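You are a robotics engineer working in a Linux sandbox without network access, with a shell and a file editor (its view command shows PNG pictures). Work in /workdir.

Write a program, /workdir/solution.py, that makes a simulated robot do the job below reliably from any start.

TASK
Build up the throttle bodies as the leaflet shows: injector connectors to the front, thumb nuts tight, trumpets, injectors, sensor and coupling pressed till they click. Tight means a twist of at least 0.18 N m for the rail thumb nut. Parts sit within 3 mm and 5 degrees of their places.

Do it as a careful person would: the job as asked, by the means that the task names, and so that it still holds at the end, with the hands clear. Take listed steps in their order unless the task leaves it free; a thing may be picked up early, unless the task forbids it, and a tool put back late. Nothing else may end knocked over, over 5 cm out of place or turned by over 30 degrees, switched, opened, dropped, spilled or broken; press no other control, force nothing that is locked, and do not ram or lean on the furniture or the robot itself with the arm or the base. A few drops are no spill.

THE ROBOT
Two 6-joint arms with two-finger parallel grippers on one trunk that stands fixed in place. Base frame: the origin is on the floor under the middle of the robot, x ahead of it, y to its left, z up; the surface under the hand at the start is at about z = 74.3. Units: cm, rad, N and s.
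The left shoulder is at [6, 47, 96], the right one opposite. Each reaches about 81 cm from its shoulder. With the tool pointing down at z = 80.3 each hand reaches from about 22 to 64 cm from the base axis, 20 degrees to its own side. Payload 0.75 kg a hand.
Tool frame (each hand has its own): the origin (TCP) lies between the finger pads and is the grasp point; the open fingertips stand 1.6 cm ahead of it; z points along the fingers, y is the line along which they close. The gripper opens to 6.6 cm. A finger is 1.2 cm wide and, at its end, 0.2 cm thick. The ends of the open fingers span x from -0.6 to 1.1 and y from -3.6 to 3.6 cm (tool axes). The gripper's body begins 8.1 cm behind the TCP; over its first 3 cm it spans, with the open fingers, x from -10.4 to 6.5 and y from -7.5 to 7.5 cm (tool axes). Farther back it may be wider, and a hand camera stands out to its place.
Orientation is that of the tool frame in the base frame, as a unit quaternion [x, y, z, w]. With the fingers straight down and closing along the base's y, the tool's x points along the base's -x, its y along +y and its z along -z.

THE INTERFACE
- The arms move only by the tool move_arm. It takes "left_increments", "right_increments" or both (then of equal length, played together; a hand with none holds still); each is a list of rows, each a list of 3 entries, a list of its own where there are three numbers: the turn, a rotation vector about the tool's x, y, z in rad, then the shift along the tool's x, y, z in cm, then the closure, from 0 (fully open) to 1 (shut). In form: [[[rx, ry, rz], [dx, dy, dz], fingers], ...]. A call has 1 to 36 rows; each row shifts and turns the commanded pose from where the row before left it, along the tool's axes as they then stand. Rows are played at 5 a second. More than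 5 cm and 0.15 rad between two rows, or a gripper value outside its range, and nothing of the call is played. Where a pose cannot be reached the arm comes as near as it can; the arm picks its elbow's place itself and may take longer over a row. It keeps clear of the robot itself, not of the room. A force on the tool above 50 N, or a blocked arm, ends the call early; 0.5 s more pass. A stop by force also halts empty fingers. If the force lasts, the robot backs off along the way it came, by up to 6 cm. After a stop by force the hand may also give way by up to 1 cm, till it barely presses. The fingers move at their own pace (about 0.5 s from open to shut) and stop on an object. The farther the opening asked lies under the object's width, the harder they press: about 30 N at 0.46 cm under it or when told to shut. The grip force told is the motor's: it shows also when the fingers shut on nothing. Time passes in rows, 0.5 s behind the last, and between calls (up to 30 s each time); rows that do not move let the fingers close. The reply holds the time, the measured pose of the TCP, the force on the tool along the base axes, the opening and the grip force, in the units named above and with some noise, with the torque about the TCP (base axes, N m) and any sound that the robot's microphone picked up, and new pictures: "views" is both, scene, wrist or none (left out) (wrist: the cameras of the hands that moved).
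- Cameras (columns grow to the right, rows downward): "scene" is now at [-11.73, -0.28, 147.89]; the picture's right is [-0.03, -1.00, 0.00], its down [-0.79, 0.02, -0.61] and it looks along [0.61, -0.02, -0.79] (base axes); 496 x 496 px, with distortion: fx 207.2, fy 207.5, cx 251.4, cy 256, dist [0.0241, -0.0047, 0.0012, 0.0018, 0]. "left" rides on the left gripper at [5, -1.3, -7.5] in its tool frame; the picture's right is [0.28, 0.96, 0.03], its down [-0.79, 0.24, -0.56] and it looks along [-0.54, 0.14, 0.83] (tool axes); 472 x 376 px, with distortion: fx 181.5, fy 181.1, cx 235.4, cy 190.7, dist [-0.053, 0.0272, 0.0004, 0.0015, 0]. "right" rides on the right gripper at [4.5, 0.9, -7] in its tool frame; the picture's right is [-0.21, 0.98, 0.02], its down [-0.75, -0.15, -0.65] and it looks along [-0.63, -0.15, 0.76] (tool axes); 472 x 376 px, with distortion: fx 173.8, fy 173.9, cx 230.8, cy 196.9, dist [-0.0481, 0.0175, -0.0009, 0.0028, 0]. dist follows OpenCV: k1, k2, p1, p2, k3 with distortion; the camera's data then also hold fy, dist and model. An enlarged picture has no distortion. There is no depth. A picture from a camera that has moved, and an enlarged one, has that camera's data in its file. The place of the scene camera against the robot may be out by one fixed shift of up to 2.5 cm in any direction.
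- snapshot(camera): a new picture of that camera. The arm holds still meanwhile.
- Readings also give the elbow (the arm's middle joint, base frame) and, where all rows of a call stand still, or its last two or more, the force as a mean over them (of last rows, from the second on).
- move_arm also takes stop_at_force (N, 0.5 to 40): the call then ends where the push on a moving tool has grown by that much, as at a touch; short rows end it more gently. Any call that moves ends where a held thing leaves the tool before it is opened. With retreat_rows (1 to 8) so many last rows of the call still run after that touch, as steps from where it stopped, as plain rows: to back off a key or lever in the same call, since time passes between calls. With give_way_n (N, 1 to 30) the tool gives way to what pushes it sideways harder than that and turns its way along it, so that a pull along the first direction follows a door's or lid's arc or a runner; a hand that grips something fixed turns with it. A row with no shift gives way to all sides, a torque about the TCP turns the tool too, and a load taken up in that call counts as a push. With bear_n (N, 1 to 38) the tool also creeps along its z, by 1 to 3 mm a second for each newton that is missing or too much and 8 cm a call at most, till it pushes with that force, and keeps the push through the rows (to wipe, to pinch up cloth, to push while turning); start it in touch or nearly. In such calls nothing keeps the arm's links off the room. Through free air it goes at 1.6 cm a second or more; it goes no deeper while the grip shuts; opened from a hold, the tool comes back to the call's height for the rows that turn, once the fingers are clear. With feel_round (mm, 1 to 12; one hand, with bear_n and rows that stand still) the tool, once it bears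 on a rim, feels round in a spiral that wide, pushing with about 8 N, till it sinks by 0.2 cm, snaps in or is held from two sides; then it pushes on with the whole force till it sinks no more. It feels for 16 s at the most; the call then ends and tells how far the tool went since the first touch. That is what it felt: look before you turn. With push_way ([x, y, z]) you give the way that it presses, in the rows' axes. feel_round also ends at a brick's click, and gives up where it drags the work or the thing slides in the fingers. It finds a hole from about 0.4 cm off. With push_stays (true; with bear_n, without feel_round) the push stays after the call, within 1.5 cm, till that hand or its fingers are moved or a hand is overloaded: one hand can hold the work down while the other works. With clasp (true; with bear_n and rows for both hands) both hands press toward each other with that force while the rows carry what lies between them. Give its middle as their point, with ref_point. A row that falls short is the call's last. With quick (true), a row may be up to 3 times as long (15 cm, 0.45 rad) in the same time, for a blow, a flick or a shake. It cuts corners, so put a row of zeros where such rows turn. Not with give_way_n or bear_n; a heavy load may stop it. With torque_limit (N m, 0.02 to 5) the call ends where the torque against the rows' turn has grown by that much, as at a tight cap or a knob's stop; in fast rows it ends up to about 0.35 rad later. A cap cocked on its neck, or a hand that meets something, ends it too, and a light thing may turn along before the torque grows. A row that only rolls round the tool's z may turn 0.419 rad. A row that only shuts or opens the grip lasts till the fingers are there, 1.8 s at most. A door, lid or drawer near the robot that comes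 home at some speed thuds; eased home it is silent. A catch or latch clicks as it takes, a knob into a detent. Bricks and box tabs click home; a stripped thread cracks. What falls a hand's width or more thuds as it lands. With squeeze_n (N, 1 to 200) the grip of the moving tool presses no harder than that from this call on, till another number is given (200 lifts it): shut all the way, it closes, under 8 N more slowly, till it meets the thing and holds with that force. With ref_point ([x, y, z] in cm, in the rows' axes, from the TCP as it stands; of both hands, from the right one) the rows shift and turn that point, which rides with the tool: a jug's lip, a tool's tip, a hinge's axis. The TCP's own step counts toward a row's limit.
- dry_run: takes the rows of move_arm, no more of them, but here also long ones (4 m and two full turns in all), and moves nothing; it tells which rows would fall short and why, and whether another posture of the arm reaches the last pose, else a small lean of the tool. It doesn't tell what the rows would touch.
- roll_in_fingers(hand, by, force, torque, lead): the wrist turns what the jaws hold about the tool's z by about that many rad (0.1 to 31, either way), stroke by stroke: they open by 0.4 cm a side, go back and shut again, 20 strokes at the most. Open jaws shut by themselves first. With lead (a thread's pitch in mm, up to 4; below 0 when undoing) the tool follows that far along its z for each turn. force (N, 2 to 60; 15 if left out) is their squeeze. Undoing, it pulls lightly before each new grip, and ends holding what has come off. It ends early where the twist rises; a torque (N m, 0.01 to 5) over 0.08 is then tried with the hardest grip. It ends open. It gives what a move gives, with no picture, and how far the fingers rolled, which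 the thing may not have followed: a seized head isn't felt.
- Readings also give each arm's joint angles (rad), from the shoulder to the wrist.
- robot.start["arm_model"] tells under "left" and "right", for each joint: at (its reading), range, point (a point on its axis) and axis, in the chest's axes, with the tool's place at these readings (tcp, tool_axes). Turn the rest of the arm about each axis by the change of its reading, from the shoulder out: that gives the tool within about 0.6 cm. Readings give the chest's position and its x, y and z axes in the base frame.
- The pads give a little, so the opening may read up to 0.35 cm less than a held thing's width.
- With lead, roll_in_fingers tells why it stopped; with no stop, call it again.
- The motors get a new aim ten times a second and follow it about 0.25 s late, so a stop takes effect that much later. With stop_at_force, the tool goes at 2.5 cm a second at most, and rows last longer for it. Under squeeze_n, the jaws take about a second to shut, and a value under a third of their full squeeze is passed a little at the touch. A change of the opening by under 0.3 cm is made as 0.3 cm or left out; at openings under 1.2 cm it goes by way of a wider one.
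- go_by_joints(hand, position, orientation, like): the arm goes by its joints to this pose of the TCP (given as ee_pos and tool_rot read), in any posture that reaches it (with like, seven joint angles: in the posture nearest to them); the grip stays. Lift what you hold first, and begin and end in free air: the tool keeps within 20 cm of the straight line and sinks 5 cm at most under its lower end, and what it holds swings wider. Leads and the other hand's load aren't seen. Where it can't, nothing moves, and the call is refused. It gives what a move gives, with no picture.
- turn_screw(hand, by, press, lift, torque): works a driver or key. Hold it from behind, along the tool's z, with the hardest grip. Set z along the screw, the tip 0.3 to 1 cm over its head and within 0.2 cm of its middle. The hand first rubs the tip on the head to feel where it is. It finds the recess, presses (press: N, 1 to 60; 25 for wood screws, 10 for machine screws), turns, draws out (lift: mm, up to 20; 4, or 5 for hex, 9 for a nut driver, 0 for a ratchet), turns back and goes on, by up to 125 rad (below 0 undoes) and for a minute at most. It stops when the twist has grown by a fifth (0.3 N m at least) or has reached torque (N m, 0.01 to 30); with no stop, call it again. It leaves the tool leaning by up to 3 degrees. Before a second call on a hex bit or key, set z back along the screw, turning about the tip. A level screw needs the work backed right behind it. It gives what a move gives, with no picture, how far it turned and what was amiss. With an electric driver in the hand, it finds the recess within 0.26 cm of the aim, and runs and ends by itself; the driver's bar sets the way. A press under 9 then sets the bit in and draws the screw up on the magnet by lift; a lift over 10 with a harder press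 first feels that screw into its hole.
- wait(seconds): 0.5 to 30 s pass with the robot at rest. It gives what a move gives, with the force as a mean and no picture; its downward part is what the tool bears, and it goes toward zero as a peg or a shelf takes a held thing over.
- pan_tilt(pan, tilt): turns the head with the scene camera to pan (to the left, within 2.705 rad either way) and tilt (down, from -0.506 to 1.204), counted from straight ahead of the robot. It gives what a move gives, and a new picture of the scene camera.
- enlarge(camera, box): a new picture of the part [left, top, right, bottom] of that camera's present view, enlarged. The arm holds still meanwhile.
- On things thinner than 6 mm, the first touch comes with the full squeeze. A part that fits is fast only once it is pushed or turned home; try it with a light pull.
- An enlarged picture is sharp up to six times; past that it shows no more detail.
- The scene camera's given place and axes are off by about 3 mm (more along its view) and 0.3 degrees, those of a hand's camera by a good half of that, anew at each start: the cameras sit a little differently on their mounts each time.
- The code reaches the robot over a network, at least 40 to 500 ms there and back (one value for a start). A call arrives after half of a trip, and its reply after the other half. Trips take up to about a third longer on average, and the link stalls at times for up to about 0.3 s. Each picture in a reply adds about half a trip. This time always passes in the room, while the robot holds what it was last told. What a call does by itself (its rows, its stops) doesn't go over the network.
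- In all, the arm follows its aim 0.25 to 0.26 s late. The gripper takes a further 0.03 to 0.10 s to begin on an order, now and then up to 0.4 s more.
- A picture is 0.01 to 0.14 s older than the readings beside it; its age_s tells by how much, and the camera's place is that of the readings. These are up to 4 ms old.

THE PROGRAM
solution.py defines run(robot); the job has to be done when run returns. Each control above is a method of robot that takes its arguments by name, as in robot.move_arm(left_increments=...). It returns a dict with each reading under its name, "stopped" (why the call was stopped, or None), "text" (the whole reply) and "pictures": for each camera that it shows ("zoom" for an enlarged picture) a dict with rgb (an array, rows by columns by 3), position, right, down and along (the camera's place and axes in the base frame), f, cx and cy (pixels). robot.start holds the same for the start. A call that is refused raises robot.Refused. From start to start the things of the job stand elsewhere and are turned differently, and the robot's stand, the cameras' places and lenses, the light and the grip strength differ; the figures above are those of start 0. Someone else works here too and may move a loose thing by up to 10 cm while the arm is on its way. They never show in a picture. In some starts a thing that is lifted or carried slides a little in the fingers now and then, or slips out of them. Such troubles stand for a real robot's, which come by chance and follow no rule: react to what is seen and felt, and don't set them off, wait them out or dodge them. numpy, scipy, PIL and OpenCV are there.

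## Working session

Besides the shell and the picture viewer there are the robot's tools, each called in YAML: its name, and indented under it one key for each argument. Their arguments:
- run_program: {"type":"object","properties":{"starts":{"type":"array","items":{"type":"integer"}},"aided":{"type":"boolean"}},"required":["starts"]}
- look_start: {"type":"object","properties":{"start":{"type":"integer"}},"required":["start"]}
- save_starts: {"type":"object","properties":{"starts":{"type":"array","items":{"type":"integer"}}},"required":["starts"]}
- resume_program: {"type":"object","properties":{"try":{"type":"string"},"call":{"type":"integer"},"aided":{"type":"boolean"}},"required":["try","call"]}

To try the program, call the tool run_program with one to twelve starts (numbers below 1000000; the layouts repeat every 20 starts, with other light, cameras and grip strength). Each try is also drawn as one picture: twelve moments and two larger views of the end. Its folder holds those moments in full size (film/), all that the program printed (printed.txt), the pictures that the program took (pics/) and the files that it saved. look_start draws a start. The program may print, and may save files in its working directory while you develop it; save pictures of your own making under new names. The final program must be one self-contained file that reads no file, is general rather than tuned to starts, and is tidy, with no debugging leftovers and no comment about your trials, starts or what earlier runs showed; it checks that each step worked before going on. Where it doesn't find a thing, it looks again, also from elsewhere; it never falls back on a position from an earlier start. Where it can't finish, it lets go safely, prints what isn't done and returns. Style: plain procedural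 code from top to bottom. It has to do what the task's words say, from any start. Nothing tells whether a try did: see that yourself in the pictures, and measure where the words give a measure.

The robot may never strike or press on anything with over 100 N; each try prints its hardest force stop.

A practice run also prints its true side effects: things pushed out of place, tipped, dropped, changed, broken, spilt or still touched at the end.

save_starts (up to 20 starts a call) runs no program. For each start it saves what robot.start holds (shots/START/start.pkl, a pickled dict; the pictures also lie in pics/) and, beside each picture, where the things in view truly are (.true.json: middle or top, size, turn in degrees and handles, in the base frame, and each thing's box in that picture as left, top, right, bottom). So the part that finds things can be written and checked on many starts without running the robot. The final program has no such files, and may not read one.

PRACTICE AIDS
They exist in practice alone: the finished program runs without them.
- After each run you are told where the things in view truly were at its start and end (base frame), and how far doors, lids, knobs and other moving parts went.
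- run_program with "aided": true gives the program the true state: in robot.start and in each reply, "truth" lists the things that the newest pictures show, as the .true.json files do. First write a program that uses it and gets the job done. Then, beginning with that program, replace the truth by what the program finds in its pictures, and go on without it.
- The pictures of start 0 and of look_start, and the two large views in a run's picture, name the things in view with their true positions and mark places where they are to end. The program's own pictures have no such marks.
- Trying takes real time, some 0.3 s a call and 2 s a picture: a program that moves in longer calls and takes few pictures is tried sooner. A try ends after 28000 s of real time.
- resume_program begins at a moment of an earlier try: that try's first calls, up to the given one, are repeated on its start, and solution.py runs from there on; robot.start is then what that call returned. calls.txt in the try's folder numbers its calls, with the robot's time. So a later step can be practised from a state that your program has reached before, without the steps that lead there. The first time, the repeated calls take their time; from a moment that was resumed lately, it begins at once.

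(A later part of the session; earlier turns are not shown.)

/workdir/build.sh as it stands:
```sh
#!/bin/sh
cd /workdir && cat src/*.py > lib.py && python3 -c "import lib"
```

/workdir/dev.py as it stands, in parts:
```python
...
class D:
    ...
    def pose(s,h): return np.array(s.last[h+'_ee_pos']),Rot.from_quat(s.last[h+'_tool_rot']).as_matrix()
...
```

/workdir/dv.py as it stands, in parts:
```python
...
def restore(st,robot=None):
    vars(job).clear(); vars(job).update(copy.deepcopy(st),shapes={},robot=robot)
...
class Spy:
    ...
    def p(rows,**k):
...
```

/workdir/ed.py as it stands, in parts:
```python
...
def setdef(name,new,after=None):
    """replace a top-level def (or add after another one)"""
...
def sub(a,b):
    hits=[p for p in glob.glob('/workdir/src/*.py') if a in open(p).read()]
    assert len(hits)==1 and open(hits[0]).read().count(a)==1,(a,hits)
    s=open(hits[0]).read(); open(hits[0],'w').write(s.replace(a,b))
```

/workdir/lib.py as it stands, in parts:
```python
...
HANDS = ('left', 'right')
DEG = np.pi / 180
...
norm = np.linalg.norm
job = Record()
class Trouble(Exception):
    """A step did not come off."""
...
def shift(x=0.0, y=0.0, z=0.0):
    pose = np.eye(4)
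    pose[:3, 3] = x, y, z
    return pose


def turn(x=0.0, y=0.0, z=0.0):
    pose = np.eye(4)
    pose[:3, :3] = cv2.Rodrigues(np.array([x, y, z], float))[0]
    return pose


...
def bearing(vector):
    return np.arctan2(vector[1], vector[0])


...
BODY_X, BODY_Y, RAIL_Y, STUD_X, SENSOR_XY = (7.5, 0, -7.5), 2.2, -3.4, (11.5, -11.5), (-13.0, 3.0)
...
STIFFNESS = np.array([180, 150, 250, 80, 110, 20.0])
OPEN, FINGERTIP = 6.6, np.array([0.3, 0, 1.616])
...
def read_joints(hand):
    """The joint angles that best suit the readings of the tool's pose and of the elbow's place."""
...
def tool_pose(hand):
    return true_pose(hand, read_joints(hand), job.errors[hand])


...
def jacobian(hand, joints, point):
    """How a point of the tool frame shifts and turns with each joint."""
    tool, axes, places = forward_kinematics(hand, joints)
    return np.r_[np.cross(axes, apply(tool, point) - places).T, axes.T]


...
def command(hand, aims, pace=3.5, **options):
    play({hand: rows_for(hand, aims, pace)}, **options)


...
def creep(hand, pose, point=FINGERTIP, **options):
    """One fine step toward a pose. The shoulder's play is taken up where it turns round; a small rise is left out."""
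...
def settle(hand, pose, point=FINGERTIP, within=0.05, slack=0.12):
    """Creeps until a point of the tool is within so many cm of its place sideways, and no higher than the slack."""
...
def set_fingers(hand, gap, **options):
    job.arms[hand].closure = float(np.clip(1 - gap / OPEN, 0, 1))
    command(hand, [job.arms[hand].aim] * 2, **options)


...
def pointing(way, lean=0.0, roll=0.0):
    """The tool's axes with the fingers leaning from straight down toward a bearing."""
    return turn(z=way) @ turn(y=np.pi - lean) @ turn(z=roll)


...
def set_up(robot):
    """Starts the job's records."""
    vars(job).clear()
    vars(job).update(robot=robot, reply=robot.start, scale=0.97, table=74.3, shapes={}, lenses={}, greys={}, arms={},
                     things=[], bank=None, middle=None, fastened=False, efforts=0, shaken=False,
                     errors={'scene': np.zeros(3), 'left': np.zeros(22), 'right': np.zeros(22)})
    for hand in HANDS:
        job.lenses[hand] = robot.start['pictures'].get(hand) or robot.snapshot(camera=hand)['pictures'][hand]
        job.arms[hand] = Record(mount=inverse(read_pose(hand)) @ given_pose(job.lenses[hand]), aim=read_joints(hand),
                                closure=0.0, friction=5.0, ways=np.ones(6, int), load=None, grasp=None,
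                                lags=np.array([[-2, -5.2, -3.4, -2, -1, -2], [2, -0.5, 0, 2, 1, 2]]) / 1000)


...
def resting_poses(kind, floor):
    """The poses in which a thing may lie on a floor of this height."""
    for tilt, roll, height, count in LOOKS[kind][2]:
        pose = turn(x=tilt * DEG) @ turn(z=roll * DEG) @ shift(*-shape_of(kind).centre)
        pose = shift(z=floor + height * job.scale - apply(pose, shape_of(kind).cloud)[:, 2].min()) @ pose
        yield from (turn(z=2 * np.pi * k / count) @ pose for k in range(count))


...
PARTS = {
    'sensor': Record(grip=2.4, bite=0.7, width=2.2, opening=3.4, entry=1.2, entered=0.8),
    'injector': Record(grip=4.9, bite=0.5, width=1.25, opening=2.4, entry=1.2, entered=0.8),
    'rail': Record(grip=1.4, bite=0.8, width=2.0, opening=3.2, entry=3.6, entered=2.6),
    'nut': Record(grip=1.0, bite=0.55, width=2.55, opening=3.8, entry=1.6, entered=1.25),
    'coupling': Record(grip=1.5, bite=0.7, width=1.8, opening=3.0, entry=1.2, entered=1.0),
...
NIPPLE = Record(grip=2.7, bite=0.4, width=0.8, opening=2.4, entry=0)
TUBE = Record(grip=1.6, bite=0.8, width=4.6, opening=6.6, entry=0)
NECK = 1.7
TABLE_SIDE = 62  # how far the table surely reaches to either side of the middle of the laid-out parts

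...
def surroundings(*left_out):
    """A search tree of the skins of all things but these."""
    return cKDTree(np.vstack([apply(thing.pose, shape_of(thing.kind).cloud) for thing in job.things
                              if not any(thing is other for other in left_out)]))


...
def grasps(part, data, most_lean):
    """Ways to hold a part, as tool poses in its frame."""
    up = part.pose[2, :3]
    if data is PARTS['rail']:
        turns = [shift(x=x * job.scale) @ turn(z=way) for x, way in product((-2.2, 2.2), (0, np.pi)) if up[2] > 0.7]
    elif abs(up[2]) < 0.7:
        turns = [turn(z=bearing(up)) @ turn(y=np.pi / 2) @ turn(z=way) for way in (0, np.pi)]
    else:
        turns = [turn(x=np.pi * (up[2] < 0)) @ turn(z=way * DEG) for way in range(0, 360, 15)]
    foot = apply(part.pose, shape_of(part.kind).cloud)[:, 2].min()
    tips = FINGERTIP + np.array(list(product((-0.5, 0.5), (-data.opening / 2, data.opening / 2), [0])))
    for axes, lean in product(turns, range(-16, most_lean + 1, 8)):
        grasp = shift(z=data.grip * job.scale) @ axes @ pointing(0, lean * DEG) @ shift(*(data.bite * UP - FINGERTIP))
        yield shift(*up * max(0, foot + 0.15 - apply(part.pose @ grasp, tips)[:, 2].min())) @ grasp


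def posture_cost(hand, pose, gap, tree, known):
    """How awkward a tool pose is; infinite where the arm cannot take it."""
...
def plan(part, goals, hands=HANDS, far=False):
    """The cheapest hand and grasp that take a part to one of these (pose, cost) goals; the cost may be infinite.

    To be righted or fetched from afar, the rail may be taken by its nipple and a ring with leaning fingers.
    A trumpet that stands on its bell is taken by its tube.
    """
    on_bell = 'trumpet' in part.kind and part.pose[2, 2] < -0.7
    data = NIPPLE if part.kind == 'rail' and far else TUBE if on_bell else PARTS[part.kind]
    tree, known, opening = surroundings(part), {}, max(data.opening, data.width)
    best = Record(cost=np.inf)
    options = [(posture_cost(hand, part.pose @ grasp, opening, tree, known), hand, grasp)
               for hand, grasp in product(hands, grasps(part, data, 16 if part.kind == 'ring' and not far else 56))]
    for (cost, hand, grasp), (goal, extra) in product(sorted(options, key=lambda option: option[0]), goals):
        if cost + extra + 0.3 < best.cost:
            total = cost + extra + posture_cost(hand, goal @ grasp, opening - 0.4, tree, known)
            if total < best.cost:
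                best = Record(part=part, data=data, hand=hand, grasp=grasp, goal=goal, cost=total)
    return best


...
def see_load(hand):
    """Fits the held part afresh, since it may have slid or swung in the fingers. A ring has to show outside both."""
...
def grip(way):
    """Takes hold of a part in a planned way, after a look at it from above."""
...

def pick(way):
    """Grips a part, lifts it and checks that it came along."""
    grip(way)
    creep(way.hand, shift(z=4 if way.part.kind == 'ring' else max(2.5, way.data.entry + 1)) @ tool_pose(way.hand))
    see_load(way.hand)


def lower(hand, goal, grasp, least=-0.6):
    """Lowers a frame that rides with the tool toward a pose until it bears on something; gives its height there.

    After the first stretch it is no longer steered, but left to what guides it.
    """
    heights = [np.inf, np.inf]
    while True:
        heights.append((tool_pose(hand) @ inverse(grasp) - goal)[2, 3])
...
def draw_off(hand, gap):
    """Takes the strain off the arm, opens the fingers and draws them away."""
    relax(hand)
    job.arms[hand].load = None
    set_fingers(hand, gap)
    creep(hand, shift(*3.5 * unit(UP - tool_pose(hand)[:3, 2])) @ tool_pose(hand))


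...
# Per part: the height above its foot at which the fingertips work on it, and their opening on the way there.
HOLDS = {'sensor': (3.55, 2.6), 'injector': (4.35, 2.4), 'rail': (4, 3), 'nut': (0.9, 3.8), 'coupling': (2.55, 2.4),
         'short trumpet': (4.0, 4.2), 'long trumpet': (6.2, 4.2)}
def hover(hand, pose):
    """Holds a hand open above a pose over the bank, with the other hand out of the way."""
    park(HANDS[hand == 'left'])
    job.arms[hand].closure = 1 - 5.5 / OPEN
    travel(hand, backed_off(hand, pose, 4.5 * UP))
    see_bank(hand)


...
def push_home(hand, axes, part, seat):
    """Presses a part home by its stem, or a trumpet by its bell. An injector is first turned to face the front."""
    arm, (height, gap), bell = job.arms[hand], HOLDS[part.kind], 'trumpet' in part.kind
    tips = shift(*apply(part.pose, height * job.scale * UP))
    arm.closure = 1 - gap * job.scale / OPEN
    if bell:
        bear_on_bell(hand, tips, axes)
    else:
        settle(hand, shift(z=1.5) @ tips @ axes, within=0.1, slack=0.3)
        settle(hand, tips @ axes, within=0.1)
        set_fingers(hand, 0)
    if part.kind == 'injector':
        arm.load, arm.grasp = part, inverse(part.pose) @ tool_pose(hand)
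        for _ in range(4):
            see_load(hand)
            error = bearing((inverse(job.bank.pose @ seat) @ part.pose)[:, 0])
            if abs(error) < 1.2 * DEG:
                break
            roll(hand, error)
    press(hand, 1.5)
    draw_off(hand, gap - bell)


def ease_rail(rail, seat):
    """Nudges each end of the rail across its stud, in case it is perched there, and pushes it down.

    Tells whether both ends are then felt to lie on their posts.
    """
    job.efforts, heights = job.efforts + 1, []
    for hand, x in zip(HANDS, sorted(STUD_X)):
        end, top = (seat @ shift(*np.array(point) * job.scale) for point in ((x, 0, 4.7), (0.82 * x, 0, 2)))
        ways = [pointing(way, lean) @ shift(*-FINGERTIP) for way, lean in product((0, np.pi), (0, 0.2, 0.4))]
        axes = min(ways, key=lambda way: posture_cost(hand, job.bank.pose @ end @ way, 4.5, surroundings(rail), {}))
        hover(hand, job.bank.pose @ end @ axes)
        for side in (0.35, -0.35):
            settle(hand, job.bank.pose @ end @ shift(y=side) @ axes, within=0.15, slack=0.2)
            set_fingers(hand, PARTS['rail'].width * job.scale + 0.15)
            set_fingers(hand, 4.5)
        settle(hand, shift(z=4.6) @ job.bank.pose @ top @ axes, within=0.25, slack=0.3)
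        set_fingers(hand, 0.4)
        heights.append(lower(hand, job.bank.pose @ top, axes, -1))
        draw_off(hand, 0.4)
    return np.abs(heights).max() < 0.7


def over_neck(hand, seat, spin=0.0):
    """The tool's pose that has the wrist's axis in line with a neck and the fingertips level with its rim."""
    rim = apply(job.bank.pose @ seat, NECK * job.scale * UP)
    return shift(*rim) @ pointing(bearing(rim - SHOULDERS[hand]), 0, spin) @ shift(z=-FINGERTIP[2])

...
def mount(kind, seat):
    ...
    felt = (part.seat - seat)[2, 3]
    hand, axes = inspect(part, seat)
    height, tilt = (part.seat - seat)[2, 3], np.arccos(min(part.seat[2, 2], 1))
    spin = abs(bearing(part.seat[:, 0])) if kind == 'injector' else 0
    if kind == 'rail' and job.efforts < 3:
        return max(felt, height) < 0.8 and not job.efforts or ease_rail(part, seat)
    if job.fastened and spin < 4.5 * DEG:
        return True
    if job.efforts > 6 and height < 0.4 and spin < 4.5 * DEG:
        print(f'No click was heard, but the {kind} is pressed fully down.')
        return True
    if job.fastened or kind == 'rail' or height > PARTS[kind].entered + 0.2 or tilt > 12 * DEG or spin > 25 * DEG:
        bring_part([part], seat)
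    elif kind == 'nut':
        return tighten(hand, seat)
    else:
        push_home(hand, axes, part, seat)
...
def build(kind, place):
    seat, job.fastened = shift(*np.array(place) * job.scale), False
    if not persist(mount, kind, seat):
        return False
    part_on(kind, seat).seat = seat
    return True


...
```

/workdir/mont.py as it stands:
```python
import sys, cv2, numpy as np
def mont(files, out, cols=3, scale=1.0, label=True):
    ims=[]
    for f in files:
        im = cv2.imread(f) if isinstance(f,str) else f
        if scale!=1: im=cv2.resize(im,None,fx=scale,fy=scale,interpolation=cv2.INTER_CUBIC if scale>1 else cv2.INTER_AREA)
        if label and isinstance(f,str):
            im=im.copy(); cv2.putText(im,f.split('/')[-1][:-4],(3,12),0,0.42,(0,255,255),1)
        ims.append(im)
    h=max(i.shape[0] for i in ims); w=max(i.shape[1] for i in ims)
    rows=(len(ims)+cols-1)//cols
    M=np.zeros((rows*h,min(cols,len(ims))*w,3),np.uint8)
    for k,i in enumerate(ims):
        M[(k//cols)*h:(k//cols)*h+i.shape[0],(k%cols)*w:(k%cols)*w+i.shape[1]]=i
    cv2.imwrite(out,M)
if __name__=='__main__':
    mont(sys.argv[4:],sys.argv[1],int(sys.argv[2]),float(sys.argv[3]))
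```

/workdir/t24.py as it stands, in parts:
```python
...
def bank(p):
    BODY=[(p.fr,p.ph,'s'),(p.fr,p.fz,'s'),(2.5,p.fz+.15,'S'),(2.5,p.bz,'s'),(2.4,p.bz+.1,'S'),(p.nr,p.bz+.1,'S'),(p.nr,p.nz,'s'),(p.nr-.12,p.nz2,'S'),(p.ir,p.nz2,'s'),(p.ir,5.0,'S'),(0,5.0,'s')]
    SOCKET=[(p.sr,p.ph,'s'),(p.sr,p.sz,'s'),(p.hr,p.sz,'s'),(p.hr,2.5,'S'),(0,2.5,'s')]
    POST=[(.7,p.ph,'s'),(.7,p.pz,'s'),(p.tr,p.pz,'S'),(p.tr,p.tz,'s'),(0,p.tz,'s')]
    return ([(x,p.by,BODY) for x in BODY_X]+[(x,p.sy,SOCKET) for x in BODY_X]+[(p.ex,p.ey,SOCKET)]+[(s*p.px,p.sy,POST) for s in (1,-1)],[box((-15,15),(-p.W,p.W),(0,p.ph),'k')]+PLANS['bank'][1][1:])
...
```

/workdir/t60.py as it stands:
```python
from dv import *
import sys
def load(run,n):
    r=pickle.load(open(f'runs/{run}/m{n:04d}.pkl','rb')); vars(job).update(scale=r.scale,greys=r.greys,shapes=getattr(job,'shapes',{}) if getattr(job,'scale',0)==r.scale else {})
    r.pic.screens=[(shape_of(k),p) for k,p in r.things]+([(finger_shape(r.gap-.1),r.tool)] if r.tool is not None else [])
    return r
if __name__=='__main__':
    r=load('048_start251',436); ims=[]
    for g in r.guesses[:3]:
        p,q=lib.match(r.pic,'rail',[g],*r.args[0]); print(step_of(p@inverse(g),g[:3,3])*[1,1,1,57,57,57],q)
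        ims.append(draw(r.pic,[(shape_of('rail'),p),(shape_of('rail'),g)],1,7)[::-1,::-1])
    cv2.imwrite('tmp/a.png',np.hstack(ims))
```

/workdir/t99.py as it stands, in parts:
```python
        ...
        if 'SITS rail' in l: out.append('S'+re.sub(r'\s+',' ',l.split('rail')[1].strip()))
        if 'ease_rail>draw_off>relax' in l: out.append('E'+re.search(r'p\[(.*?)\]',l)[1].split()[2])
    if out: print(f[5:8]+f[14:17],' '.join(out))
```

resume_program:
  try: "061_start318"
  call: 550
  aided: true

```text
start 318: the program ran to its end; ended at 1390 s after 87 calls; force stops 0; side effects: none; picture: runs/062_start318/film.png
truly, at the start (base frame, cm): trumpet seal ring middle [36.2, -4.8, 73.6]; trumpet seal ring middle [31.4, -38.0, 73.6]; trumpet seal ring middle [68.7, -22.9, 73.6]; fuel rail middle [32.9, 37.2, 74.8], turned -180.0 degrees; short intake trumpet middle [59.7, -36.3, 75.2], turned 104.0 degrees; green injector middle [54.9, 27.4, 76.5], turned -84.0 degrees; long intake trumpet middle [56.3, -51.1, 76.3], turned 95.0 degrees; green injector middle [55.4, 22.6, 76.5], turned -84.0 degrees; short intake trumpet middle [54.6, -28.5, 75.2], turned -63.0 degrees; green injector middle [55.9, 17.8, 76.5], turned -84.0 degrees; air pressure sensor middle [55.0, 32.2, 75.9], turned -84.0 degrees; fuel coupling middle [40.7, 29.9, 74.1], turned 44.0 degrees; rail thumb nut middle [34.6, 15.2, 74.0], turned 48.0 degrees; rail thumb nut middle [44.6, 13.6, 74.0], turned 116.0 degrees; throttle body bank middle [52.6, -5.7, 78.4], turned -61.0 degrees
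truly, at the end (base frame, cm): trumpet seal ring middle [44.9, -32.0, 73.6]; trumpet seal ring middle [31.4, -38.0, 73.6]; trumpet seal ring middle [68.7, -22.9, 73.6]; fuel rail middle [28.3, -4.3, 81.6], turned 91.0 degrees; green injector middle [27.6, 3.4, 78.3], turned -89.0 degrees; green injector middle [27.7, -4.2, 78.3], turned -90.0 degrees; green injector middle [27.8, -11.8, 78.3], turned -88.0 degrees; air pressure sensor middle [34.5, 9.1, 77.7], turned 127.0 degrees; fuel coupling middle [40.7, 29.9, 74.1], turned 44.0 degrees; rail thumb nut middle [36.7, 24.6, 74.0], turned 49.0 degrees; rail thumb nut middle [44.6, 13.6, 74.0], turned 116.0 degrees; throttle body bank middle [31.6, -4.1, 78.4], turned -89.0 degrees
scale 1.0025656905037252
start 605 {'centre': [28.3, -4.1, 82.9], 'size': [25.6, 2.0, 3.2], 'yaw': 91.0, 'tilt': 6} bank {} F [-0.9, 0.6, -4.1]
seen [ 0.03 -3.35  8.25] [ 6.28 -3.47]
felt 2.215944070700516
lowered 623 {'centre': [28.3, -4.1, 82.9], 'size': [25.6, 2.0, 3.2], 'yaw': 91.0, 'tilt': 6} bank {'centre': [31.6, -4.1, 78.4], 'yaw': -89.0, 'tilt': 0} F [-4.1, -5.5, 14.6]
press 6 z [ 0.38 -0.31  0.81] 625 {'centre': [28.3, -4.3, 81.6], 'size': [25.6, 2.0, 3.2], 'yaw': 91.0, 'tilt': 0} bank {'centre': [31.6, -4.1, 78.4], 'yaw': -89.0, 'tilt': 0} F [-0.9, -1.1, 2.8]
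press 12 z [ 0.52 -0.46  0.13] 627 {'centre': [28.3, -4.3, 81.6], 'size': [25.6, 2.0, 3.2], 'yaw': 91.0, 'tilt': 0} bank {'centre': [31.6, -4.1, 78.4], 'yaw': -89.0, 'tilt': 0} F [1.7, 2.5, 2.1]
press 18 z [ 0.64 -0.54  0.01] 629 {'centre': [28.3, -4.3, 81.6], 'size': [25.6, 2.0, 3.2], 'yaw': 91.0, 'tilt': 0} bank {'centre': [31.6, -4.1, 78.4], 'yaw': -89.0, 'tilt': 0} F [1.2, 1.0, 10.8]
press 24 z [ 0.65 -0.56  0.02] 631 {'centre': [28.3, -4.3, 81.6], 'size': [25.6, 2.0, 3.2], 'yaw': 91.0, 'tilt': 0} bank {'centre': [31.6, -4.1, 78.4], 'yaw': -89.0, 'tilt': 0} F [-0.3, -1.7, 19.4]
press 32 z [ 0.65 -0.55  0.03] 633 {'centre': [28.3, -4.3, 81.6], 'size': [25.6, 2.0, 3.2], 'yaw': 91.0, 'tilt': 0} bank {'centre': [31.6, -4.1, 78.4], 'yaw': -89.0, 'tilt': 0} F [2.6, 4.1, 35.3]
off 637 {'centre': [28.3, -4.3, 81.6], 'size': [25.6, 2.0, 3.2], 'yaw': 91.0, 'tilt': 0} bank {'centre': [31.6, -4.1, 78.4], 'yaw': -89.0, 'tilt': 0} F [0.0, -0.2, -5.5]
```

```bash
cd /workdir && cat t97.py; python3 t97.py | cut -c1-200 | tail -25; cat t98.py;  python3 t98.py | cut -c1-200 | tail -12; cat ed.py
```

```text
import glob,re,collections
c=collections.Counter()
for f in sorted(glob.glob('runs/054_*/trace.txt')+glob.glob('runs/049_*/trace.txt')):
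    on=False; out=[]
    for l in open(f):
        if 'MARK 0' in l: on=True
        if 'MARK 3' in l: break
        if on and re.search('click|snap|pop',l) and 'EVENT' not in l:
            w=l.split(); F=re.search(r'F\[(.*?)\]',l)[1].split()
            out.append(f"{w[0]}:{w[2].split('>',1)[1]}:{F[2]}"+(':POP' if 'pop' in l else ''))
        if on and 'SITS' in l:
            m=re.search(r'\[(.*?)\].*\] (\S+)',l); out.append(f"(z{float(m[1].split()[2]):.1f} s{m[2]})")
    print(f[5:17],' '.join(out))
049_start260 (z2.1 s-6.9) 277:push_home>press:11 (z2.4 s-2.5) (z2.4 s-2.1) 334:push_home>press:9 (z2.4 s-0.5) (z2.4 s-5.0) 392:push_home>press:16 (z2.3 s-0.6)
049_start261 (z2.5 s-6.5) 308:push_home>press:15 (z2.4 s-0.1) (z2.4 s-26.7) (z2.3 s-0.1) 402:push_home>press:11 (z2.3 s0.1) (z2.5 s11.4) 464:push_home>press:20 (z2.3 s0.5)
049_start263 (z2.5 s-14.0) 309:push_home>press:18 (z2.2 s-0.3) (z2.4 s-0.3) 366:push_home>press:7 (z2.3 s0.6) (z2.3 s-1.5) 417:push_home>press:11 (z2.2 s-1.6)
049_start264 (z2.3 s2.6) 253:push_home>press:19 (z2.2 s0.6) (z2.4 s-20.3) 311:push_home>press:19 (z2.3 s2.5) (z2.4 s5.7) 372:push_home>press:18 (z2.3 s1.0)
049_start265 
049_start266 (z2.4 s-20.2) 282:push_home>press:10 (z2.3 s0.2) (z2.2 s-148.7) (z2.3 s8.0) 506:push_home>press:6 (z2.1 s-1.3)
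049_start269 (z2.2 s-0.2) 265:push_home>press:29 (z2.1 s-1.0) (z2.4 s-14.8) 329:push_home>press:28 (z2.2 s3.0) (z2.3 s-150.1) (z2.3 s-4.2) 408:push_home>press:34 (z2.3 s1.0)
049_start271 (z2.4 s-12.3) 285:push_home>press:7 (z2.1 s0.7) (z2.4 s-5.5) 334:push_home>press:10 (z2.3 s1.7) (z2.5 s92.5) (z2.4 s-15.7) 424:push_home>set_fingers:1 (z2.3 s-15.0) 449:insert>travel:3:PO
049_start274 (z2.5 s-37.5) (z2.4 s1.2) 394:push_home>press:28 (z2.3 s1.9) (z2.4 s-1.7) 491:push_home>press:30 (z2.4 s-0.5) (z2.5 s-148.8) (z2.5 s-3.1) 593:push_home>press:26 (z2.2 s-2.3)
049_start275 (z2.4 s-0.2) 252:push_home>press:27 (z2.3 s1.5) (z2.2 s0.1) 306:push_home>press:31 (z2.2 s1.6) (z2.3 s-2.4) 364:push_home>press:30 (z2.3 s-0.3)
049_start278 (z2.4 s-31.2) (z2.5 s0.9) 292:push_home>press:8 (z2.5 s1.3) (z2.6 s-3.2) 347:push_home>press:8 (z2.4 s-2.5) (z2.7 s-2.2) 396:push_home>press:7 (z2.4 s0.4)
049_start279 (z2.5 s-3.8) 276:push_home>press:5 (z2.3 s-1.0) (z2.5 s-4.5) 335:push_home>press:4 (z2.4 s1.1) (z2.5 s-1.4) 380:push_home>press:5 (z2.4 s1.2)
054_start262 (z2.4 s-14.6) 413:push_home>press:20 (z2.3 s-0.4) (z2.4 s0.4) 473:push_home>press:19 (z2.2 s-0.1) (z2.4 s1.8) 541:push_home>press:17 (z2.2 s2.0)
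054_start267 (z2.5 s-13.2) 294:push_home>press:25 (z2.3 s1.3) (z2.5 s-5.9) 364:push_home>press:16 (z2.3 s1.8) (z2.5 s-2.5) 433:push_home>press:36 (z2.3 s-2.1)
054_start268 (z2.3 s-13.8) 283:push_home>press:6 (z2.2 s1.2) (z2.4 s-16.3) 336:push_home>press:10 (z2.1 s-1.7) (z2.4 s7.5) 382:push_home>set_fingers:3 (z2.2 s6.9) 408:grip>set_fingers:0:POP (z2.3 s-9.
054_start270 (z2.3 s-0.6) 270:push_home>press:19 (z2.2 s0.4) (z2.4 s-1.4) 341:push_home>press:22 (z2.2 s2.2) (z2.4 s-2.6) 396:push_home>press:20 (z2.4 s1.0)
054_start272 (z2.2 s-11.8) 244:push_home>press:12 (z2.1 s0.1) (z2.2 s2.9) 294:push_home>press:7 (z2.3 s1.7) (z2.5 s-0.9) 350:push_home>press:2 (z2.3 s1.4)
054_start273 (z2.4 s-16.8) 310:push_home>press:12 (z2.3 s1.3) (z2.4 s-2.5) 379:push_home>press:12 (z2.3 s2.5) (z2.3 s88.7) 468:grip>set_fingers:2 469:pick>creep:-4:POP (z2.3 s0.6) 504:push_home>press:
054_start276 (z2.4 s0.1) 247:push_home>press:8 (z2.1 s-1.6) (z2.4 s0.6) 315:push_home>press:14 (z2.1 s-2.8) (z2.4 s-1.0) 381:push_home>press:15 (z2.3 s1.5)
054_start277 (z2.4 s-23.9) 238:push_home>press:26 (z2.2 s-0.5) (z2.5 s0.4) 305:push_home>press:26 (z2.2 s2.4) (z2.7 s-2.4) 364:push_home>press:28 (z2.5 s0.2)
054_start280 (z2.4 s5.4) 335:push_home>press:24 (z2.5 s-1.2) (z2.5 s-1.4) 401:push_home>press:31 (z2.3 s1.4) (z2.4 s11.8) 472:push_home>press:31 (z2.4 s0.7)
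054_start285 (z2.3 s-16.1) 268:push_home>press:28 (z2.2 s0.5) (z2.3 s-8.6) 327:push_home>press:28 (z2.3 s1.2) (z2.4 s-4.2) 388:push_home>press:28 (z2.2 s-0.1)
054_start286 (z2.2 s-13.5) 348:push_home>press:20 (z2.2 s0.6) (z2.3 s-64.1) (z2.2 s0.3) 472:push_home>press:19 (z2.2 s-0.4) (z2.1 s-148.3) (z2.5 s-5.4) 554:push_home>press:22 (z2.2 s0.2)
054_start291 (z2.3 s0.2) 261:push_home>press:26 (z2.2 s1.1) (z2.4 s0.8) 315:push_home>press:18 (z2.2 s0.4) (z2.4 s102.2) (z2.5 s-25.1) (z2.5 s0.1) 452:push_home>press:18 (z2.3 s1.4)
from t60 import *
import glob,re
rows=[]
for f in sorted(glob.glob('runs/054_*/trace.txt')+glob.glob('runs/049_*/trace.txt')):
    on=False; run=f.split('/')[1]
    for l in open(f):
        if 'MARK 0' in l: on=True
        if 'MARK 3' in l: break
        if on and 'push_home>set_fingers' in l:
            n=int(l.split()[0]); z=float(re.search(r'p\[(.*?)\]',l)[1].split()[2]); gap=float(re.search(r'gap(\S+)',l)[1]); F=re.search(r'F\[(.*?)\]',l)[1].split()[2]
            try: r=load(run,n+1)
            except Exception: continue
            t=apply(inverse(r.pose)@r.tool,FINGERTIP)
            rows.append((round(t[2]/r.scale,2),round(z/r.scale-2.5,2),gap,F,t[:2].round(2),round(np.degrees(np.arccos(-r.tool[2,2]))),run[:3]+run[9:],n,'CLICK' if re.search('click|snap',l) else ''))
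rows.sort(key=lambda r:r[0])
for r in rows[:16]+rows[-4:]+[r for r in rows if r[-1]]: print(*r)
a=np.array([r[:3] for r in rows]); print(len(a),a.mean(0),a.std(0),np.corrcoef(a[:,0],a[:,1])[0,1])
4.2 4.13 0.7 5 [-0.01 -0.05] 2 049275 296 
4.21 4.15 0.77 2 [0.08 0.01] 0 049278 289 
4.22 4.19 0.71 3 [ 0.07 -0.04] 10 054268 435 
4.6 4.55 0.72 -1 [ 0.04 -0.02] 11 054272 344 
4.63 4.54 0.79 2 [-0.12  0.02] 1 049278 391 
4.68 4.45 0.74 2 [ 0.13 -0.14] 10 049261 457 
4.7 4.55 0.72 3 [0.06 0.05] 0 054267 285 
4.11 4.07 0.71 3 [ 0.07 -0.03] 10 054268 382 CLICK
4.13 4.06 0.68 8 [-0.03  0.02] 9 054268 454 CLICK
4.14 4.07 0.68 2 [-0.08  0.03] 8 054268 470 CLICK
4.19 4.1 0.7 1 [ 0.14 -0.  ] 10 049271 424 CLICK
73 [4.33 4.29 0.72] [0.15 0.15 0.06] 0.8094958153021974
import glob,re
def setdef(name,new,after=None):
    """replace a top-level def (or add after another one)"""
    for p in sorted(glob.glob('/workdir/src/*.py')):
        s=open(p).read(); m=re.search(r'^def %s\(.*?(?=^\S|\Z)'%(after or name),s.replace('\ndef ','\ndef '),re.S|re.M) if False else None
        i=s.find('\ndef %s('%(after or name))
        if i<0: continue
        m=re.search(r'\n\n\n(?=\S)',s[i:]); j=i+m.start() if m else len(s.rstrip('\n'))
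        new=new.strip('\n')
        s=s[:j]+'\n\n\n'+new+s[j:] if after else s[:i]+'\n'+new+s[j:] if new else s[:i-2]+s[j:]
        open(p,'w').write(s); return
    raise SystemExit('no def '+(after or name))
def sub(a,b):
    hits=[p for p in glob.glob('/workdir/src/*.py') if a in open(p).read()]
    assert len(hits)==1 and open(hits[0]).read().count(a)==1,(a,hits)
    s=open(hits[0]).read(); open(hits[0],'w').write(s.replace(a,b))
```

```bash
cd /workdir && python3 - <<'E'
from ed import *
sub("'injector': (4.35, 2.4)","'injector': (4.68, 2.4)")
sub("""TUBE = Record(""","""STEM = Record(grip=5.15, bite=0.45, width=0.9, opening=2.4, entry=1.2)
TUBE = Record(""")
sub("""    A trumpet that stands on its bell is taken by its tube.
    \"\"\"
    on_bell = 'trumpet' in part.kind and part.pose[2, 2] < -0.7
    data = NIPPLE if part.kind == 'rail' and far else TUBE if on_bell else PARTS[part.kind]
""","""    A trumpet that stands on its bell is taken by its tube. An injector in its socket is taken high by its stem,
    since fingers that shut on its shoulder may make it click.
    \"\"\"
    on_bell = 'trumpet' in part.kind and part.pose[2, 2] < -0.7
    in_socket = part.kind == 'injector' and part.seat is not None
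    data = NIPPLE if part.kind == 'rail' and far else TUBE if on_bell else STEM if in_socket else PARTS[part.kind]
""")
setdef('pick','''
def pick(way):
    """Grips a part, lifts it and checks that it came along. One that stays fast in its seat is let go again."""
    hand, part, seat = way.hand, way.part, way.part.seat
    grip(way)
    start = tool_pose(hand)
    creep(hand, shift(z=4 if part.kind == 'ring' else max(2.5, way.data.entry + 1)) @ start)
    if job.fastened and seat is not None:
        part.seat, job.stuck = seat, True
        creep(hand, start)
        draw_off(hand, way.data.opening)
        raise Trouble(f'the {part.kind} does not come off its seat')
    see_load(hand)
''')
setdef('press','''
def press(hand, depth, most=37):
    """Pushes straight down, harder and harder, until something clicks or the hand has sunk by the depth."""
    arm, floor = job.arms[hand], tool_pose(hand)[2, 3] - depth
    rest, give = arm.aim, jacobian(hand, read_joints(hand), FINGERTIP)[2] / 100 / STIFFNESS
    for force in range(3, 60, 3):
        if job.fastened or norm(job.reply[hand + '_contact_force']) > most or tool_pose(hand)[2, 3] < floor:
            break
        command(hand, [rest - force * give] * 3)
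    command(hand, [rest] * 2)
''')
sub("""    press(hand, 1.5)
    draw_off(hand, gap - bell)""","""    press(hand, 1.5)
    job.efforts += 1
    draw_off(hand, gap - bell)""")
setdef('ease_rail','''
def ease_rail(rail, seat):
    """Nudges each end of the rail, the higher first, across its stud in case it is perched there, and pushes it down.

    Tells whether both ends are then felt to lie on their posts.
    """
    job.efforts, heights = job.efforts + 1, []
    for hand, x in sorted(zip(HANDS, sorted(STUD_X)), key=lambda pair: pair[1] * rail.seat[0, 2]):
        end, top = (seat @ shift(*np.array(point) * job.scale) for point in ((x, 0, 4.7), (0.82 * x, 0, 2)))
        ways = [pointing(way, lean) @ shift(*-FINGERTIP) for way, lean in product((0, np.pi), (0, 0.2, 0.4))]
        axes = min(ways, key=lambda way: posture_cost(hand, job.bank.pose @ end @ way, 4.5, surroundings(rail), {}))
        hover(hand, job.bank.pose @ end @ axes)
        for side in (0.35, -0.35):
            settle(hand, job.bank.pose @ end @ shift(y=side) @ axes, within=0.15, slack=0.2)
            set_fingers(hand, PARTS['rail'].width * job.scale + 0.15)
            set_fingers(hand, 4.5)
        settle(hand, shift(z=4.6) @ job.bank.pose @ top @ axes, within=0.25, slack=0.3)
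        set_fingers(hand, 0.4)
        height = lower(hand, job.bank.pose @ top, axes, -1)
        if height > 0.5:
            press(hand, height - 0.3, 24)
            height = lower(hand, job.bank.pose @ top, axes, -1)
        heights.append(height)
        draw_off(hand, 0.4)
    return np.abs(heights).max() < 0.7
''')
sub("""    if job.efforts > 6 and height < 0.4""","""    if job.fastened and job.stuck:
        print(f'The {kind} has clicked home {spin / DEG:.0f} degrees askew and cannot be pulled off.')
        return True
    if job.efforts > 5 and height < 0.4""")
sub("seat, job.fastened = shift(*np.array(place) * job.scale), False","seat, job.fastened, job.stuck = shift(*np.array(place) * job.scale), False, False")
sub("fastened=False, efforts=0","fastened=False, stuck=False, efforts=0")
E
./build.sh; cat t60.py | head -30; cat pl.sh; ls *.py | tr '\n' ' '
```

```text
from dv import *
import sys
def load(run,n):
    r=pickle.load(open(f'runs/{run}/m{n:04d}.pkl','rb')); vars(job).update(scale=r.scale,greys=r.greys,shapes=getattr(job,'shapes',{}) if getattr(job,'scale',0)==r.scale else {})
    r.pic.screens=[(shape_of(k),p) for k,p in r.things]+([(finger_shape(r.gap-.1),r.tool)] if r.tool is not None else [])
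    return r
if __name__=='__main__':
    r=load('048_start251',436); ims=[]
    for g in r.guesses[:3]:
        p,q=lib.match(r.pic,'rail',[g],*r.args[0]); print(step_of(p@inverse(g),g[:3,3])*[1,1,1,57,57,57],q)
        ims.append(draw(r.pic,[(shape_of('rail'),p),(shape_of('rail'),g)],1,7)[::-1,::-1])
    cv2.imwrite('tmp/a.png',np.hstack(ims))
#!/bin/bash
cd /workdir; rm -f tmp/p_*.txt; for g in "0 1 2 3 4 5 6 7 8 9" "10 11 12 13 14 15 16 17 18 19"; do python3 t35.py $g > "tmp/p_${g// /_}.txt" 2>&1 & done; wait; cat tmp/p_*.txt | sort -n | cut -c1-200
ba.py dabs.py db.py db2.py db3.py dev.py dev2.py dv.py e1.py e2.py e3.py e4.py e5.py e6.py e60.py e61.py e62.py e63.py e64.py e65.py e66.py e8.py ed.py ent.py exp.py exp_insert.py ins.py kin.py lib.py models.py mont.py pm.py pz.py pz2.py rec.py ref.py ringp.py rl.py rl2.py solution.py sv.py t2.py t20.py t22.py t23.py t24.py t25.py t26.py t30.py t31.py t32.py t33.py t34.py t35.py t36.py t37.py t38.py t39.py t40.py t41.py t42.py t43.py t44.py t45.py t46.py t47.py t48.py t49.py t50.py t60.py t61.py t62.py t63.py t64.py t65.py t66.py t67.py t68.py t69.py t70.py t71.py t72.py t73.py t80.py t81.py t82.py t83.py t84.py t90.py t91.py t92.py t93.py t94.py t95.py t96.py t97.py t98.py t99.py vis.py vm.py wrap.py zp.py 
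```

```bash
cd /workdir && cat t35.py; cat > t100.py <<'E'
"""coverage of dropped parts: share of lying directions for which some grasp is feasible"""
from dv import *
import sys
n,st=pickle.load(open('runs/062_start318/log.pkl','rb'))['states']['r']; restore(st); job.things=[job.bank]; job.scale=.96
def ok(part):
    tree=surroundings(part)
    for far in (False,True):
        data=lib.NIPPLE if part.kind=='rail' and far else PARTS[part.kind]
        for h in HANDS:
            for g in grasps(part,data,56):
                if posture_cost(h,part.pose@g,max(data.opening,data.width),tree,{})<np.inf: return True
    return False
for kind in sys.argv[1:]:
    rests=[p for p in resting_poses(kind,job.table) if abs(p[2,2])<.5][::3] or list(resting_poses(kind,job.table))
    print(kind)
    for x in (78,72,66,60,54,48,24,21,18):
        row=''
        for y in (0,-8,-16,-24,-32,-48,-62):
            row+='%3d'%sum(ok(Record(kind=kind,pose=shift(x,y)@r,seat=None)) for r in rests)
        print(x,row,'of',len(rests))
E
python3 t100.py 'short trumpet' > tmp/c1.txt & python3 t100.py injector > tmp/c2.txt; wait; paste tmp/c1.txt tmp/c2.txt
```

```text
from sv import *
import sys
o,T,q=load(102); out=[]; LASTG=[]
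def ln(P): return f'{np.degrees(np.arccos(min(1,-P[2,2]))):.0f}'
def tow(w): out.append(f' TOW.{w.hand[0]}{ln(w.part.pose@w.grasp)}/{norm(w.goal[:2,3]-w.part.pose[:2,3]):.0f}'); w.part.pose=w.goal
def pick(w):
    LASTG[:]=[w.goal]; part,h,g=w.part,w.hand,w.grasp; out.append(' NIP'*(w.data is NIPPLE)); a=job.arms[h]; a.load=part; a.grasp=g; job.reply[h+'_finger_gap']=w.data.width; out.append(f" {part.kind[:2]}.{h[0]}{ln(part.pose@g)}")
def put_down(h,sh=(),hands=HANDS):
    a=job.arms[h]; G=free_goals(a.load,sh,hands); g=best_goal(h,G); g=LASTG[0] if g is None else g; out.append(f"/{norm(g[:2,3]-a.load.pose[:2,3]):.0f}"+'L'*int(g[2,2]<.9)); a.load.pose=g; a.load=None
def insert(h,seat):
    a=job.arms[h]; a.load.seat=seat; out.append('SPIN'*bool(a.load.kind=='injector' and seat[0,0]<.99)); a.load=None; move_bank(job.bank.pose); out.append('')
def slide(d):
    leg=first_leg(bank_path(d)); out.append(f' [d{d} '+','.join(ln(post_grips(h,leg)[0]) for h in HANDS)+']'); move_bank(leg[-1])
lib.tow=tow; lib.pick=pick; lib.put_down=put_down; lib.insert=lib.place_ring=insert; lib.slide_bank=slide; lib.survey=lambda *a:None
for s in map(int,sys.argv[1:]):
    by=t2.things(s); b=by['throttle body bank'][0]; job.scale=b['size'][0]/30; job.bank=Record(kind='bank',pose=true_pose_of(b,job.scale),seat=np.eye(4))
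    job.bank.pose=shift(*(job.errors['left']+job.errors['right'])[10:13]/2)@job.bank.pose; job.table=job.bank.pose[2,3]
    from_truth(dict(bank=b,truth=[t for L in by.values() for t in L])); t0=time.time(); out.clear(); job.middle=None
    try:
        for _ in range(14):
            if bring_bank(): break
        for kind,place in STEPS:
            job.served=None; seat=shift(*np.array(place)*job.scale); ps=[p for p in things_of(kind) if p.seat is None]
            for _ in range(6*bool(ps)):
                (bring_ring if kind=='ring' else bring_part)(ps,seat)
                if not out[-1]: break
    except Trouble as e: out.append(' !'+str(e))
    print(s,re.sub(r' [a-z]{2}\.[lr](0|8|16)(?= |$)','',''.join(out)),round(time.time()-t0),flush=True)
short trumpet	injector
78   0  0  0  0  0  0  0 of 10	78   0  0  0  0  0  0  0 of 20
72   0  0  1  1  3  4  3 of 10	72   0  0  1  2  4  8  4 of 20
66   0  2  4  6  6  8  6 of 10	66   0  3  5 12 12 16 12 of 20
60   3  4  7 10 10 10 10 of 10	60   6  8 13 18 20 20 20 of 20
54   8  8 10 10 10 10 10 of 10	54  15 16 20 20 20 20 20 of 20
48  10 10 10 10 10 10 10 of 10	48  20 20 20 20 20 20 20 of 20
24   0  0  2  6  6  6  6 of 10	24   0  0  0 10 11  8 11 of 20
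21   0  0  0  2  1  0  1 of 10	21   0  0  1  3  2  0  2 of 20
18   0  0  0  0  0  0  0 of 10	18   0  0  0  2  1  0  1 of 20
```

```bash
cd /workdir && for f in runs/049_*/trace.txt runs/054_*/trace.txt; do grep -h PRINT $f | sed "s/^[0-9]* PRINT/$(basename $(dirname $f))/" ; done | cut -c1-130 | uniq -c; for f in runs/059_*/printed.txt runs/061_*/printed.txt; do grep -v "All parts" $f | sed "s/^/$(basename $(dirname $f)) /"; done | cut -c1-130 | uniq -c
```

```text
      1 049_start260 Trying again: a move was stopped: stopped in row 5 (left hand): the arm was blocked; the commanded pose is now the me
      1 049_start260 Trying again: a move was stopped: stopped in row 12 (left hand): the arm was blocked; the commanded pose is now the m
      1 049_start260 Trying again: a move was stopped: stopped in row 6 (left hand): the force on the tool passed its limit at 50 N (the r
      1 049_start260 Trying again: a move was stopped: stopped in row 9 (left hand): the arm was blocked; the commanded pose is now the me
      1 049_start260 Trying again: a move was stopped: stopped in row 8 (left hand): the force on the tool passed its limit at 50 N (the r
      1 049_start260 Trying again: a move was stopped: stopped in row 9 (left hand): the force on the tool passed its limit at 50 N (the r
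      1 049_start260 Trying again: a move was stopped: stopped in row 7 (left hand): the force on the tool passed its limit at 50 N (the r
      1 049_start260 Trying again: a move was stopped: stopped in row 9 (left hand): the force on the tool passed its limit at 50 N (the r
      1 049_start260 Trying again: a move was stopped: stopped in row 9 (left hand): the arm was blocked; the commanded pose is now the me
      2 049_start260 Trying again: a move was stopped: stopped in row 7 (left hand): the force on the tool passed its limit at 50 N (the r
      1 049_start260 Trying again: a move was stopped: stopped in row 6 (left hand): the force on the tool passed its limit at 50 N (the r
      1 049_start260 Trying again: a move was stopped: stopped in row 7 (left hand): the force on the tool passed its limit at 50 N (the r
      1 049_start260 Trying again: a move was stopped: stopped in row 7 (left hand): the arm was blocked; the commanded pose is now the me
      1 049_start260 Trying again: a move was stopped: stopped in row 6 (left hand): the force on the tool passed its limit at 50 N (the r
      1 049_start261 Trying again: a move was stopped: stopped in row 7 (left hand): the held thing left the tool; the commanded pose is n
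      1 049_start261 Trying again: a move was stopped: stopped in row 9 (left hand): the held thing left the tool; the commanded pose is n
      1 049_start263 Trying again: a move was stopped: stopped in row 9 (right hand): the arm was blocked; the commanded pose is now the m
      1 049_start265 Trying again: a move was stopped: stopped in row 3 (left hand): the force on the tool passed its limit at 50 N (the r
      1 049_start265 Trying again: a move was stopped: stopped in row 3 (left hand): the force on the tool passed its limit at 51 N (the r
      2 049_start266 Trying again: the injector has swung in the fingers
     14 049_start266 Trying again: no injector is to be found
      9 049_start271 Trying again: the rail does not lie as it did
      1 049_start271 Trying again: a move was stopped: stopped in row 9 (left hand): the arm was blocked; the commanded pose is now the me
      1 049_start271 While recovering: a move was stopped: stopped in row 9 (left hand): the arm was blocked; the commanded pose is now th
      1 049_start271 Trying again: a move was stopped: stopped in row 5 (left hand): the arm was blocked; the commanded pose is now the me
      1 049_start274 Trying again: the injector has swung in the fingers
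      1 049_start274 Trying again: a move was stopped: stopped in row 3 (right hand): the force on the tool passed its limit at 50 N (the 
      1 049_start275 Trying again: the nut does not lie as it did
      2 049_start278 Trying again: the rail does not lie as it did
      1 049_start278 Trying again: the bank is not where it was
     10 049_start278 Trying again: the bank cannot be drawn nearer
      1 054_start262 Trying again: a move was stopped: stopped in row 21 (left hand): the force on the tool passed its limit at 56 N (the 
      1 054_start262 Trying again: a move was stopped: stopped in row 21 (left hand): the force on the tool passed its limit at 54 N (the 
      1 054_start267 Trying again: a move was stopped: stopped in row 6 (right hand): the held thing left the tool; the commanded pose is 
      1 054_start268 Trying again: the nut does not lie as it did
      1 054_start270 Trying again: the nut does not lie as it did
      1 054_start272 Trying again: there is no free place for the ring
      1 054_start272 Trying again: a move was stopped: stopped in row 6 (right hand): the held thing left the tool; the commanded pose is 
     14 054_start272 Trying again: no hand gets hold of the short trumpet
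      1 054_start276 Trying again: a move was stopped: stopped in row 6 (right hand): the held thing left the tool; the commanded pose is 
      1 054_start276 Trying again: the fingers missed the short trumpet
      1 054_start277 Trying again: the coupling does not lie as it did
      1 054_start277 Trying again: a move was stopped: stopped in row 7 (left hand): the held thing left the tool; the commanded pose is n
      1 054_start280 Trying again: the nut is not on its seat
      3 054_start280 Trying again: no hand gets hold of the nut
      3 054_start280 Trying again: the nut does not lie as it did
      2 054_start280 Trying again: no hand gets hold of the nut
      1 054_start280 Trying again: the nut does not lie as it did
      2 054_start280 Trying again: no hand gets hold of the nut
      1 054_start285 Trying again: the nut does not lie as it did
      1 054_start286 Trying again: a move was stopped: stopped in row 21 (left hand): the force on the tool passed its limit at 56 N (the 
      1 054_start286 Trying again: the coupling is not in the fingers as it should be
      1 054_start286 Trying again: a move was stopped: stopped in row 7 (right hand): the arm was blocked (hand on something outside); the
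      1 054_start291 Trying again: the injector has swung in the fingers
      1 059_start300 Trying again: the rail does not lie as it did
      1 059_start300 Trying again: the rail does not go onto its seat
      1 059_start300 Trying again: the rail is not on its seat
      8 059_start300 Trying again: no hand gets hold of the rail
      1 059_start300 Not mounted: rail, nut, nut, coupling, ring, ring, ring, short trumpet, long trumpet, short trumpet
      1 059_start301 Trying again: the ring is not in the fingers as it should be
      1 059_start302 Trying again: the short trumpet does not lie as it did
      1 059_start305 Trying again: the ring is not in the fingers as it should be
      2 059_start306 Trying again: the nut does not lie as it did
      1 059_start306 Trying again: a move was stopped: stopped in row 13 (right hand): the held thing left the tool; the commanded pose is
     17 059_start307 Trying again: the nut does not lie as it did
      1 059_start307 Not mounted: nut, coupling, ring, ring, ring, short trumpet, long trumpet, short trumpet
      1 059_start308 Trying again: a move was stopped: stopped in row 6 (left hand): the held thing left the tool; the commanded pose is n
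      1 059_start311 Trying again: the rail does not lie as it did
      1 059_start311 Trying again: a move was stopped: stopped in row 6 (left hand): the held thing left the tool; the commanded pose is n
      1 061_start312 Trying again: there is no free place for the ring
      1 061_start312 Trying again: the rail does not lie as it did
      1 061_start312 Trying again: a move was stopped: stopped in row 6 (right hand): the held thing left the tool; the commanded pose is 
      1 061_start313 Trying again: the injector is not in the fingers as it should be
      1 061_start313 While recovering: a move was stopped: stopped in row 5 (right hand): the arm was blocked; the commanded pose is now t
      1 061_start313 Trying again: a move was stopped: stopped in row 5 (right hand): the arm was blocked; the commanded pose is now the m
      1 061_start313 While recovering: a move was stopped: stopped in row 5 (right hand): the arm was blocked; the commanded pose is now t
      1 061_start313 Trying again: a move was stopped: stopped in row 5 (right hand): the arm was blocked; the commanded pose is now the m
      1 061_start313 While recovering: a move was stopped: stopped in row 6 (right hand): the arm was blocked; the commanded pose is now t
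      1 061_start313 Trying again: a move was stopped: stopped in row 6 (right hand): the held thing left the tool; the commanded pose is 
      9 061_start313 Trying again: the bank cannot be drawn nearer
      1 061_start313 Not mounted: injector, rail, nut, nut, coupling, ring, ring, ring, short trumpet, long trumpet, short trumpet
      1 061_start314 Trying again: the bank is not where it was
      1 061_start314 Trying again: the injector is not on its seat
      7 061_start314 Trying again: the bank is not where it was
      1 061_start315 Trying again: a move was stopped: stopped in row 17 (right hand): the held thing left the tool; the commanded pose is
     14 061_start315 Trying again: no hand gets hold of the short trumpet
      1 061_start315 Not mounted: short trumpet
      1 061_start317 Trying again: a move was stopped: stopped in row 3 (right hand): the held thing left the tool; the commanded pose is 
      1 061_start317 Trying again: a move was stopped: stopped in row 5 (right hand): the held thing left the tool; the commanded pose is 
      1 061_start317 Trying again: the bank is not where it was
      1 061_start317 While recovering: a move was stopped: stopped in row 9 (right hand): the held thing left the tool; the commanded pose
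      1 061_start317 Trying again: the injector is not in the fingers as it should be
      1 061_start317 Trying again: the bank is not where it was
      1 061_start317 Trying again: a move was stopped: stopped in row 7 (right hand): the held thing left the tool; the commanded pose is 
      6 061_start317 Trying again: the bank is not to be seen
      1 061_start317 Not mounted: injector, injector, injector, rail, nut, nut, coupling, ring, ring, ring, short trumpet, long trumpet, s
      1 061_start318 Trying again: the rail is not on its seat
      8 061_start318 Trying again: no hand gets hold of the rail
      1 061_start318 Not mounted: rail, nut, nut, coupling, ring, ring, ring, short trumpet, long trumpet, short trumpet
      1 061_start319 Trying again: a move was stopped: stopped in row 8 (left hand): the held thing left the tool; the commanded pose is n
      1 061_start320 Trying again: the fingers missed the long trumpet
      1 061_start327 Trying again: the bank is not where it was
      1 061_start327 Trying again: a move was stopped: stopped in row 6 (right hand): the held thing left the tool; the commanded pose is 
      1 061_start327 Trying again: the bank is not where it was
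      1 061_start327 Trying again: a move was stopped: stopped in row 7 (right hand): the held thing left the tool; the commanded pose is 
      8 061_start327 Trying again: the bank is not to be seen
      1 061_start327 Not mounted: injector, injector, injector, rail, nut, nut, coupling, ring, ring, ring, short trumpet, long trumpet, s
```

```bash
cd /workdir && python3 - <<'E'
from ed import *
sub("""        turns = [turn(z=bearing(up)) @ turn(y=np.pi / 2) @ turn(z=way) for way in (0, np.pi)]
""","""        turns = [turn(z=bearing(up) + roll * DEG) @ turn(y=np.pi / 2) @ turn(z=way)
                 for way, roll in product((0, np.pi), range(-45, 46, 15) if data is BELLY else [0])]
""")
sub("""TUBE = Record(grip=1.6, bite=0.8, width=4.6, opening=6.6, entry=0)
""","""TUBE = Record(grip=1.6, bite=0.8, width=4.6, opening=6.6, entry=0)
BELLY = Record(grip=1.8, bite=0.5, width=4.6, opening=5.8, entry=0)
""")
setdef('plan','''
def grip_data(part, far):
    """Where a part is to be gripped.

    To be righted or fetched from afar, the rail may be taken by its nipple and a lying trumpet aslant round its belly.
    A trumpet that stands on its bell is taken by its tube. An injector in its socket is taken high by its stem, since
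    fingers that shut on its shoulder may make it click.
    """
    if 'trumpet' in part.kind and part.pose[2, 2] < (0.7 if far else -0.7):
        return TUBE if part.pose[2, 2] < -0.7 else BELLY
    if part.kind == 'injector' and part.seat is not None:
        return STEM
    return NIPPLE if part.kind == 'rail' and far else PARTS[part.kind]


def plan(part, goals, hands=HANDS, far=False):
    """The cheapest hand and grasp that take a part to one of these (pose, cost) goals; the cost may be infinite."""
    data, tree, known = grip_data(part, far), surroundings(part), {}
    best, opening = Record(cost=np.inf), max(data.opening, data.width)
    options = [(posture_cost(hand, part.pose @ grasp, opening, tree, known), hand, grasp)
               for hand, grasp in product(hands, grasps(part, data, 16 if part.kind == 'ring' and not far else 56))]
    for (cost, hand, grasp), (goal, extra) in product(sorted(options, key=lambda option: option[0]), goals):
        if cost + extra + 0.3 < best.cost:
            total = cost + extra + posture_cost(hand, goal @ grasp, opening - 0.4, tree, known)
            if total < best.cost:
                best = Record(part=part, data=data, hand=hand, grasp=grasp, goal=goal, cost=total)
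    return best
''')
E
./build.sh; sed -i "s/data=lib.NIPPLE.*/data=grip_data(part,far)/" t100.py; python3 t100.py 'short trumpet'
```

```text
short trumpet
78   0  0  0  0  0  0  0 of 10
72   0  0  1 10 10 10 10 of 10
66   0 10 10 10 10 10 10 of 10
60  10 10 10 10 10 10 10 of 10
54  10 10 10 10 10 10 10 of 10
48  10 10 10 10 10 10 10 of 10
24   0  0  6 10 10 10 10 of 10
21   0  0  1  6  6  6  6 of 10
18   0  0  0  0  0  0  0 of 10
```

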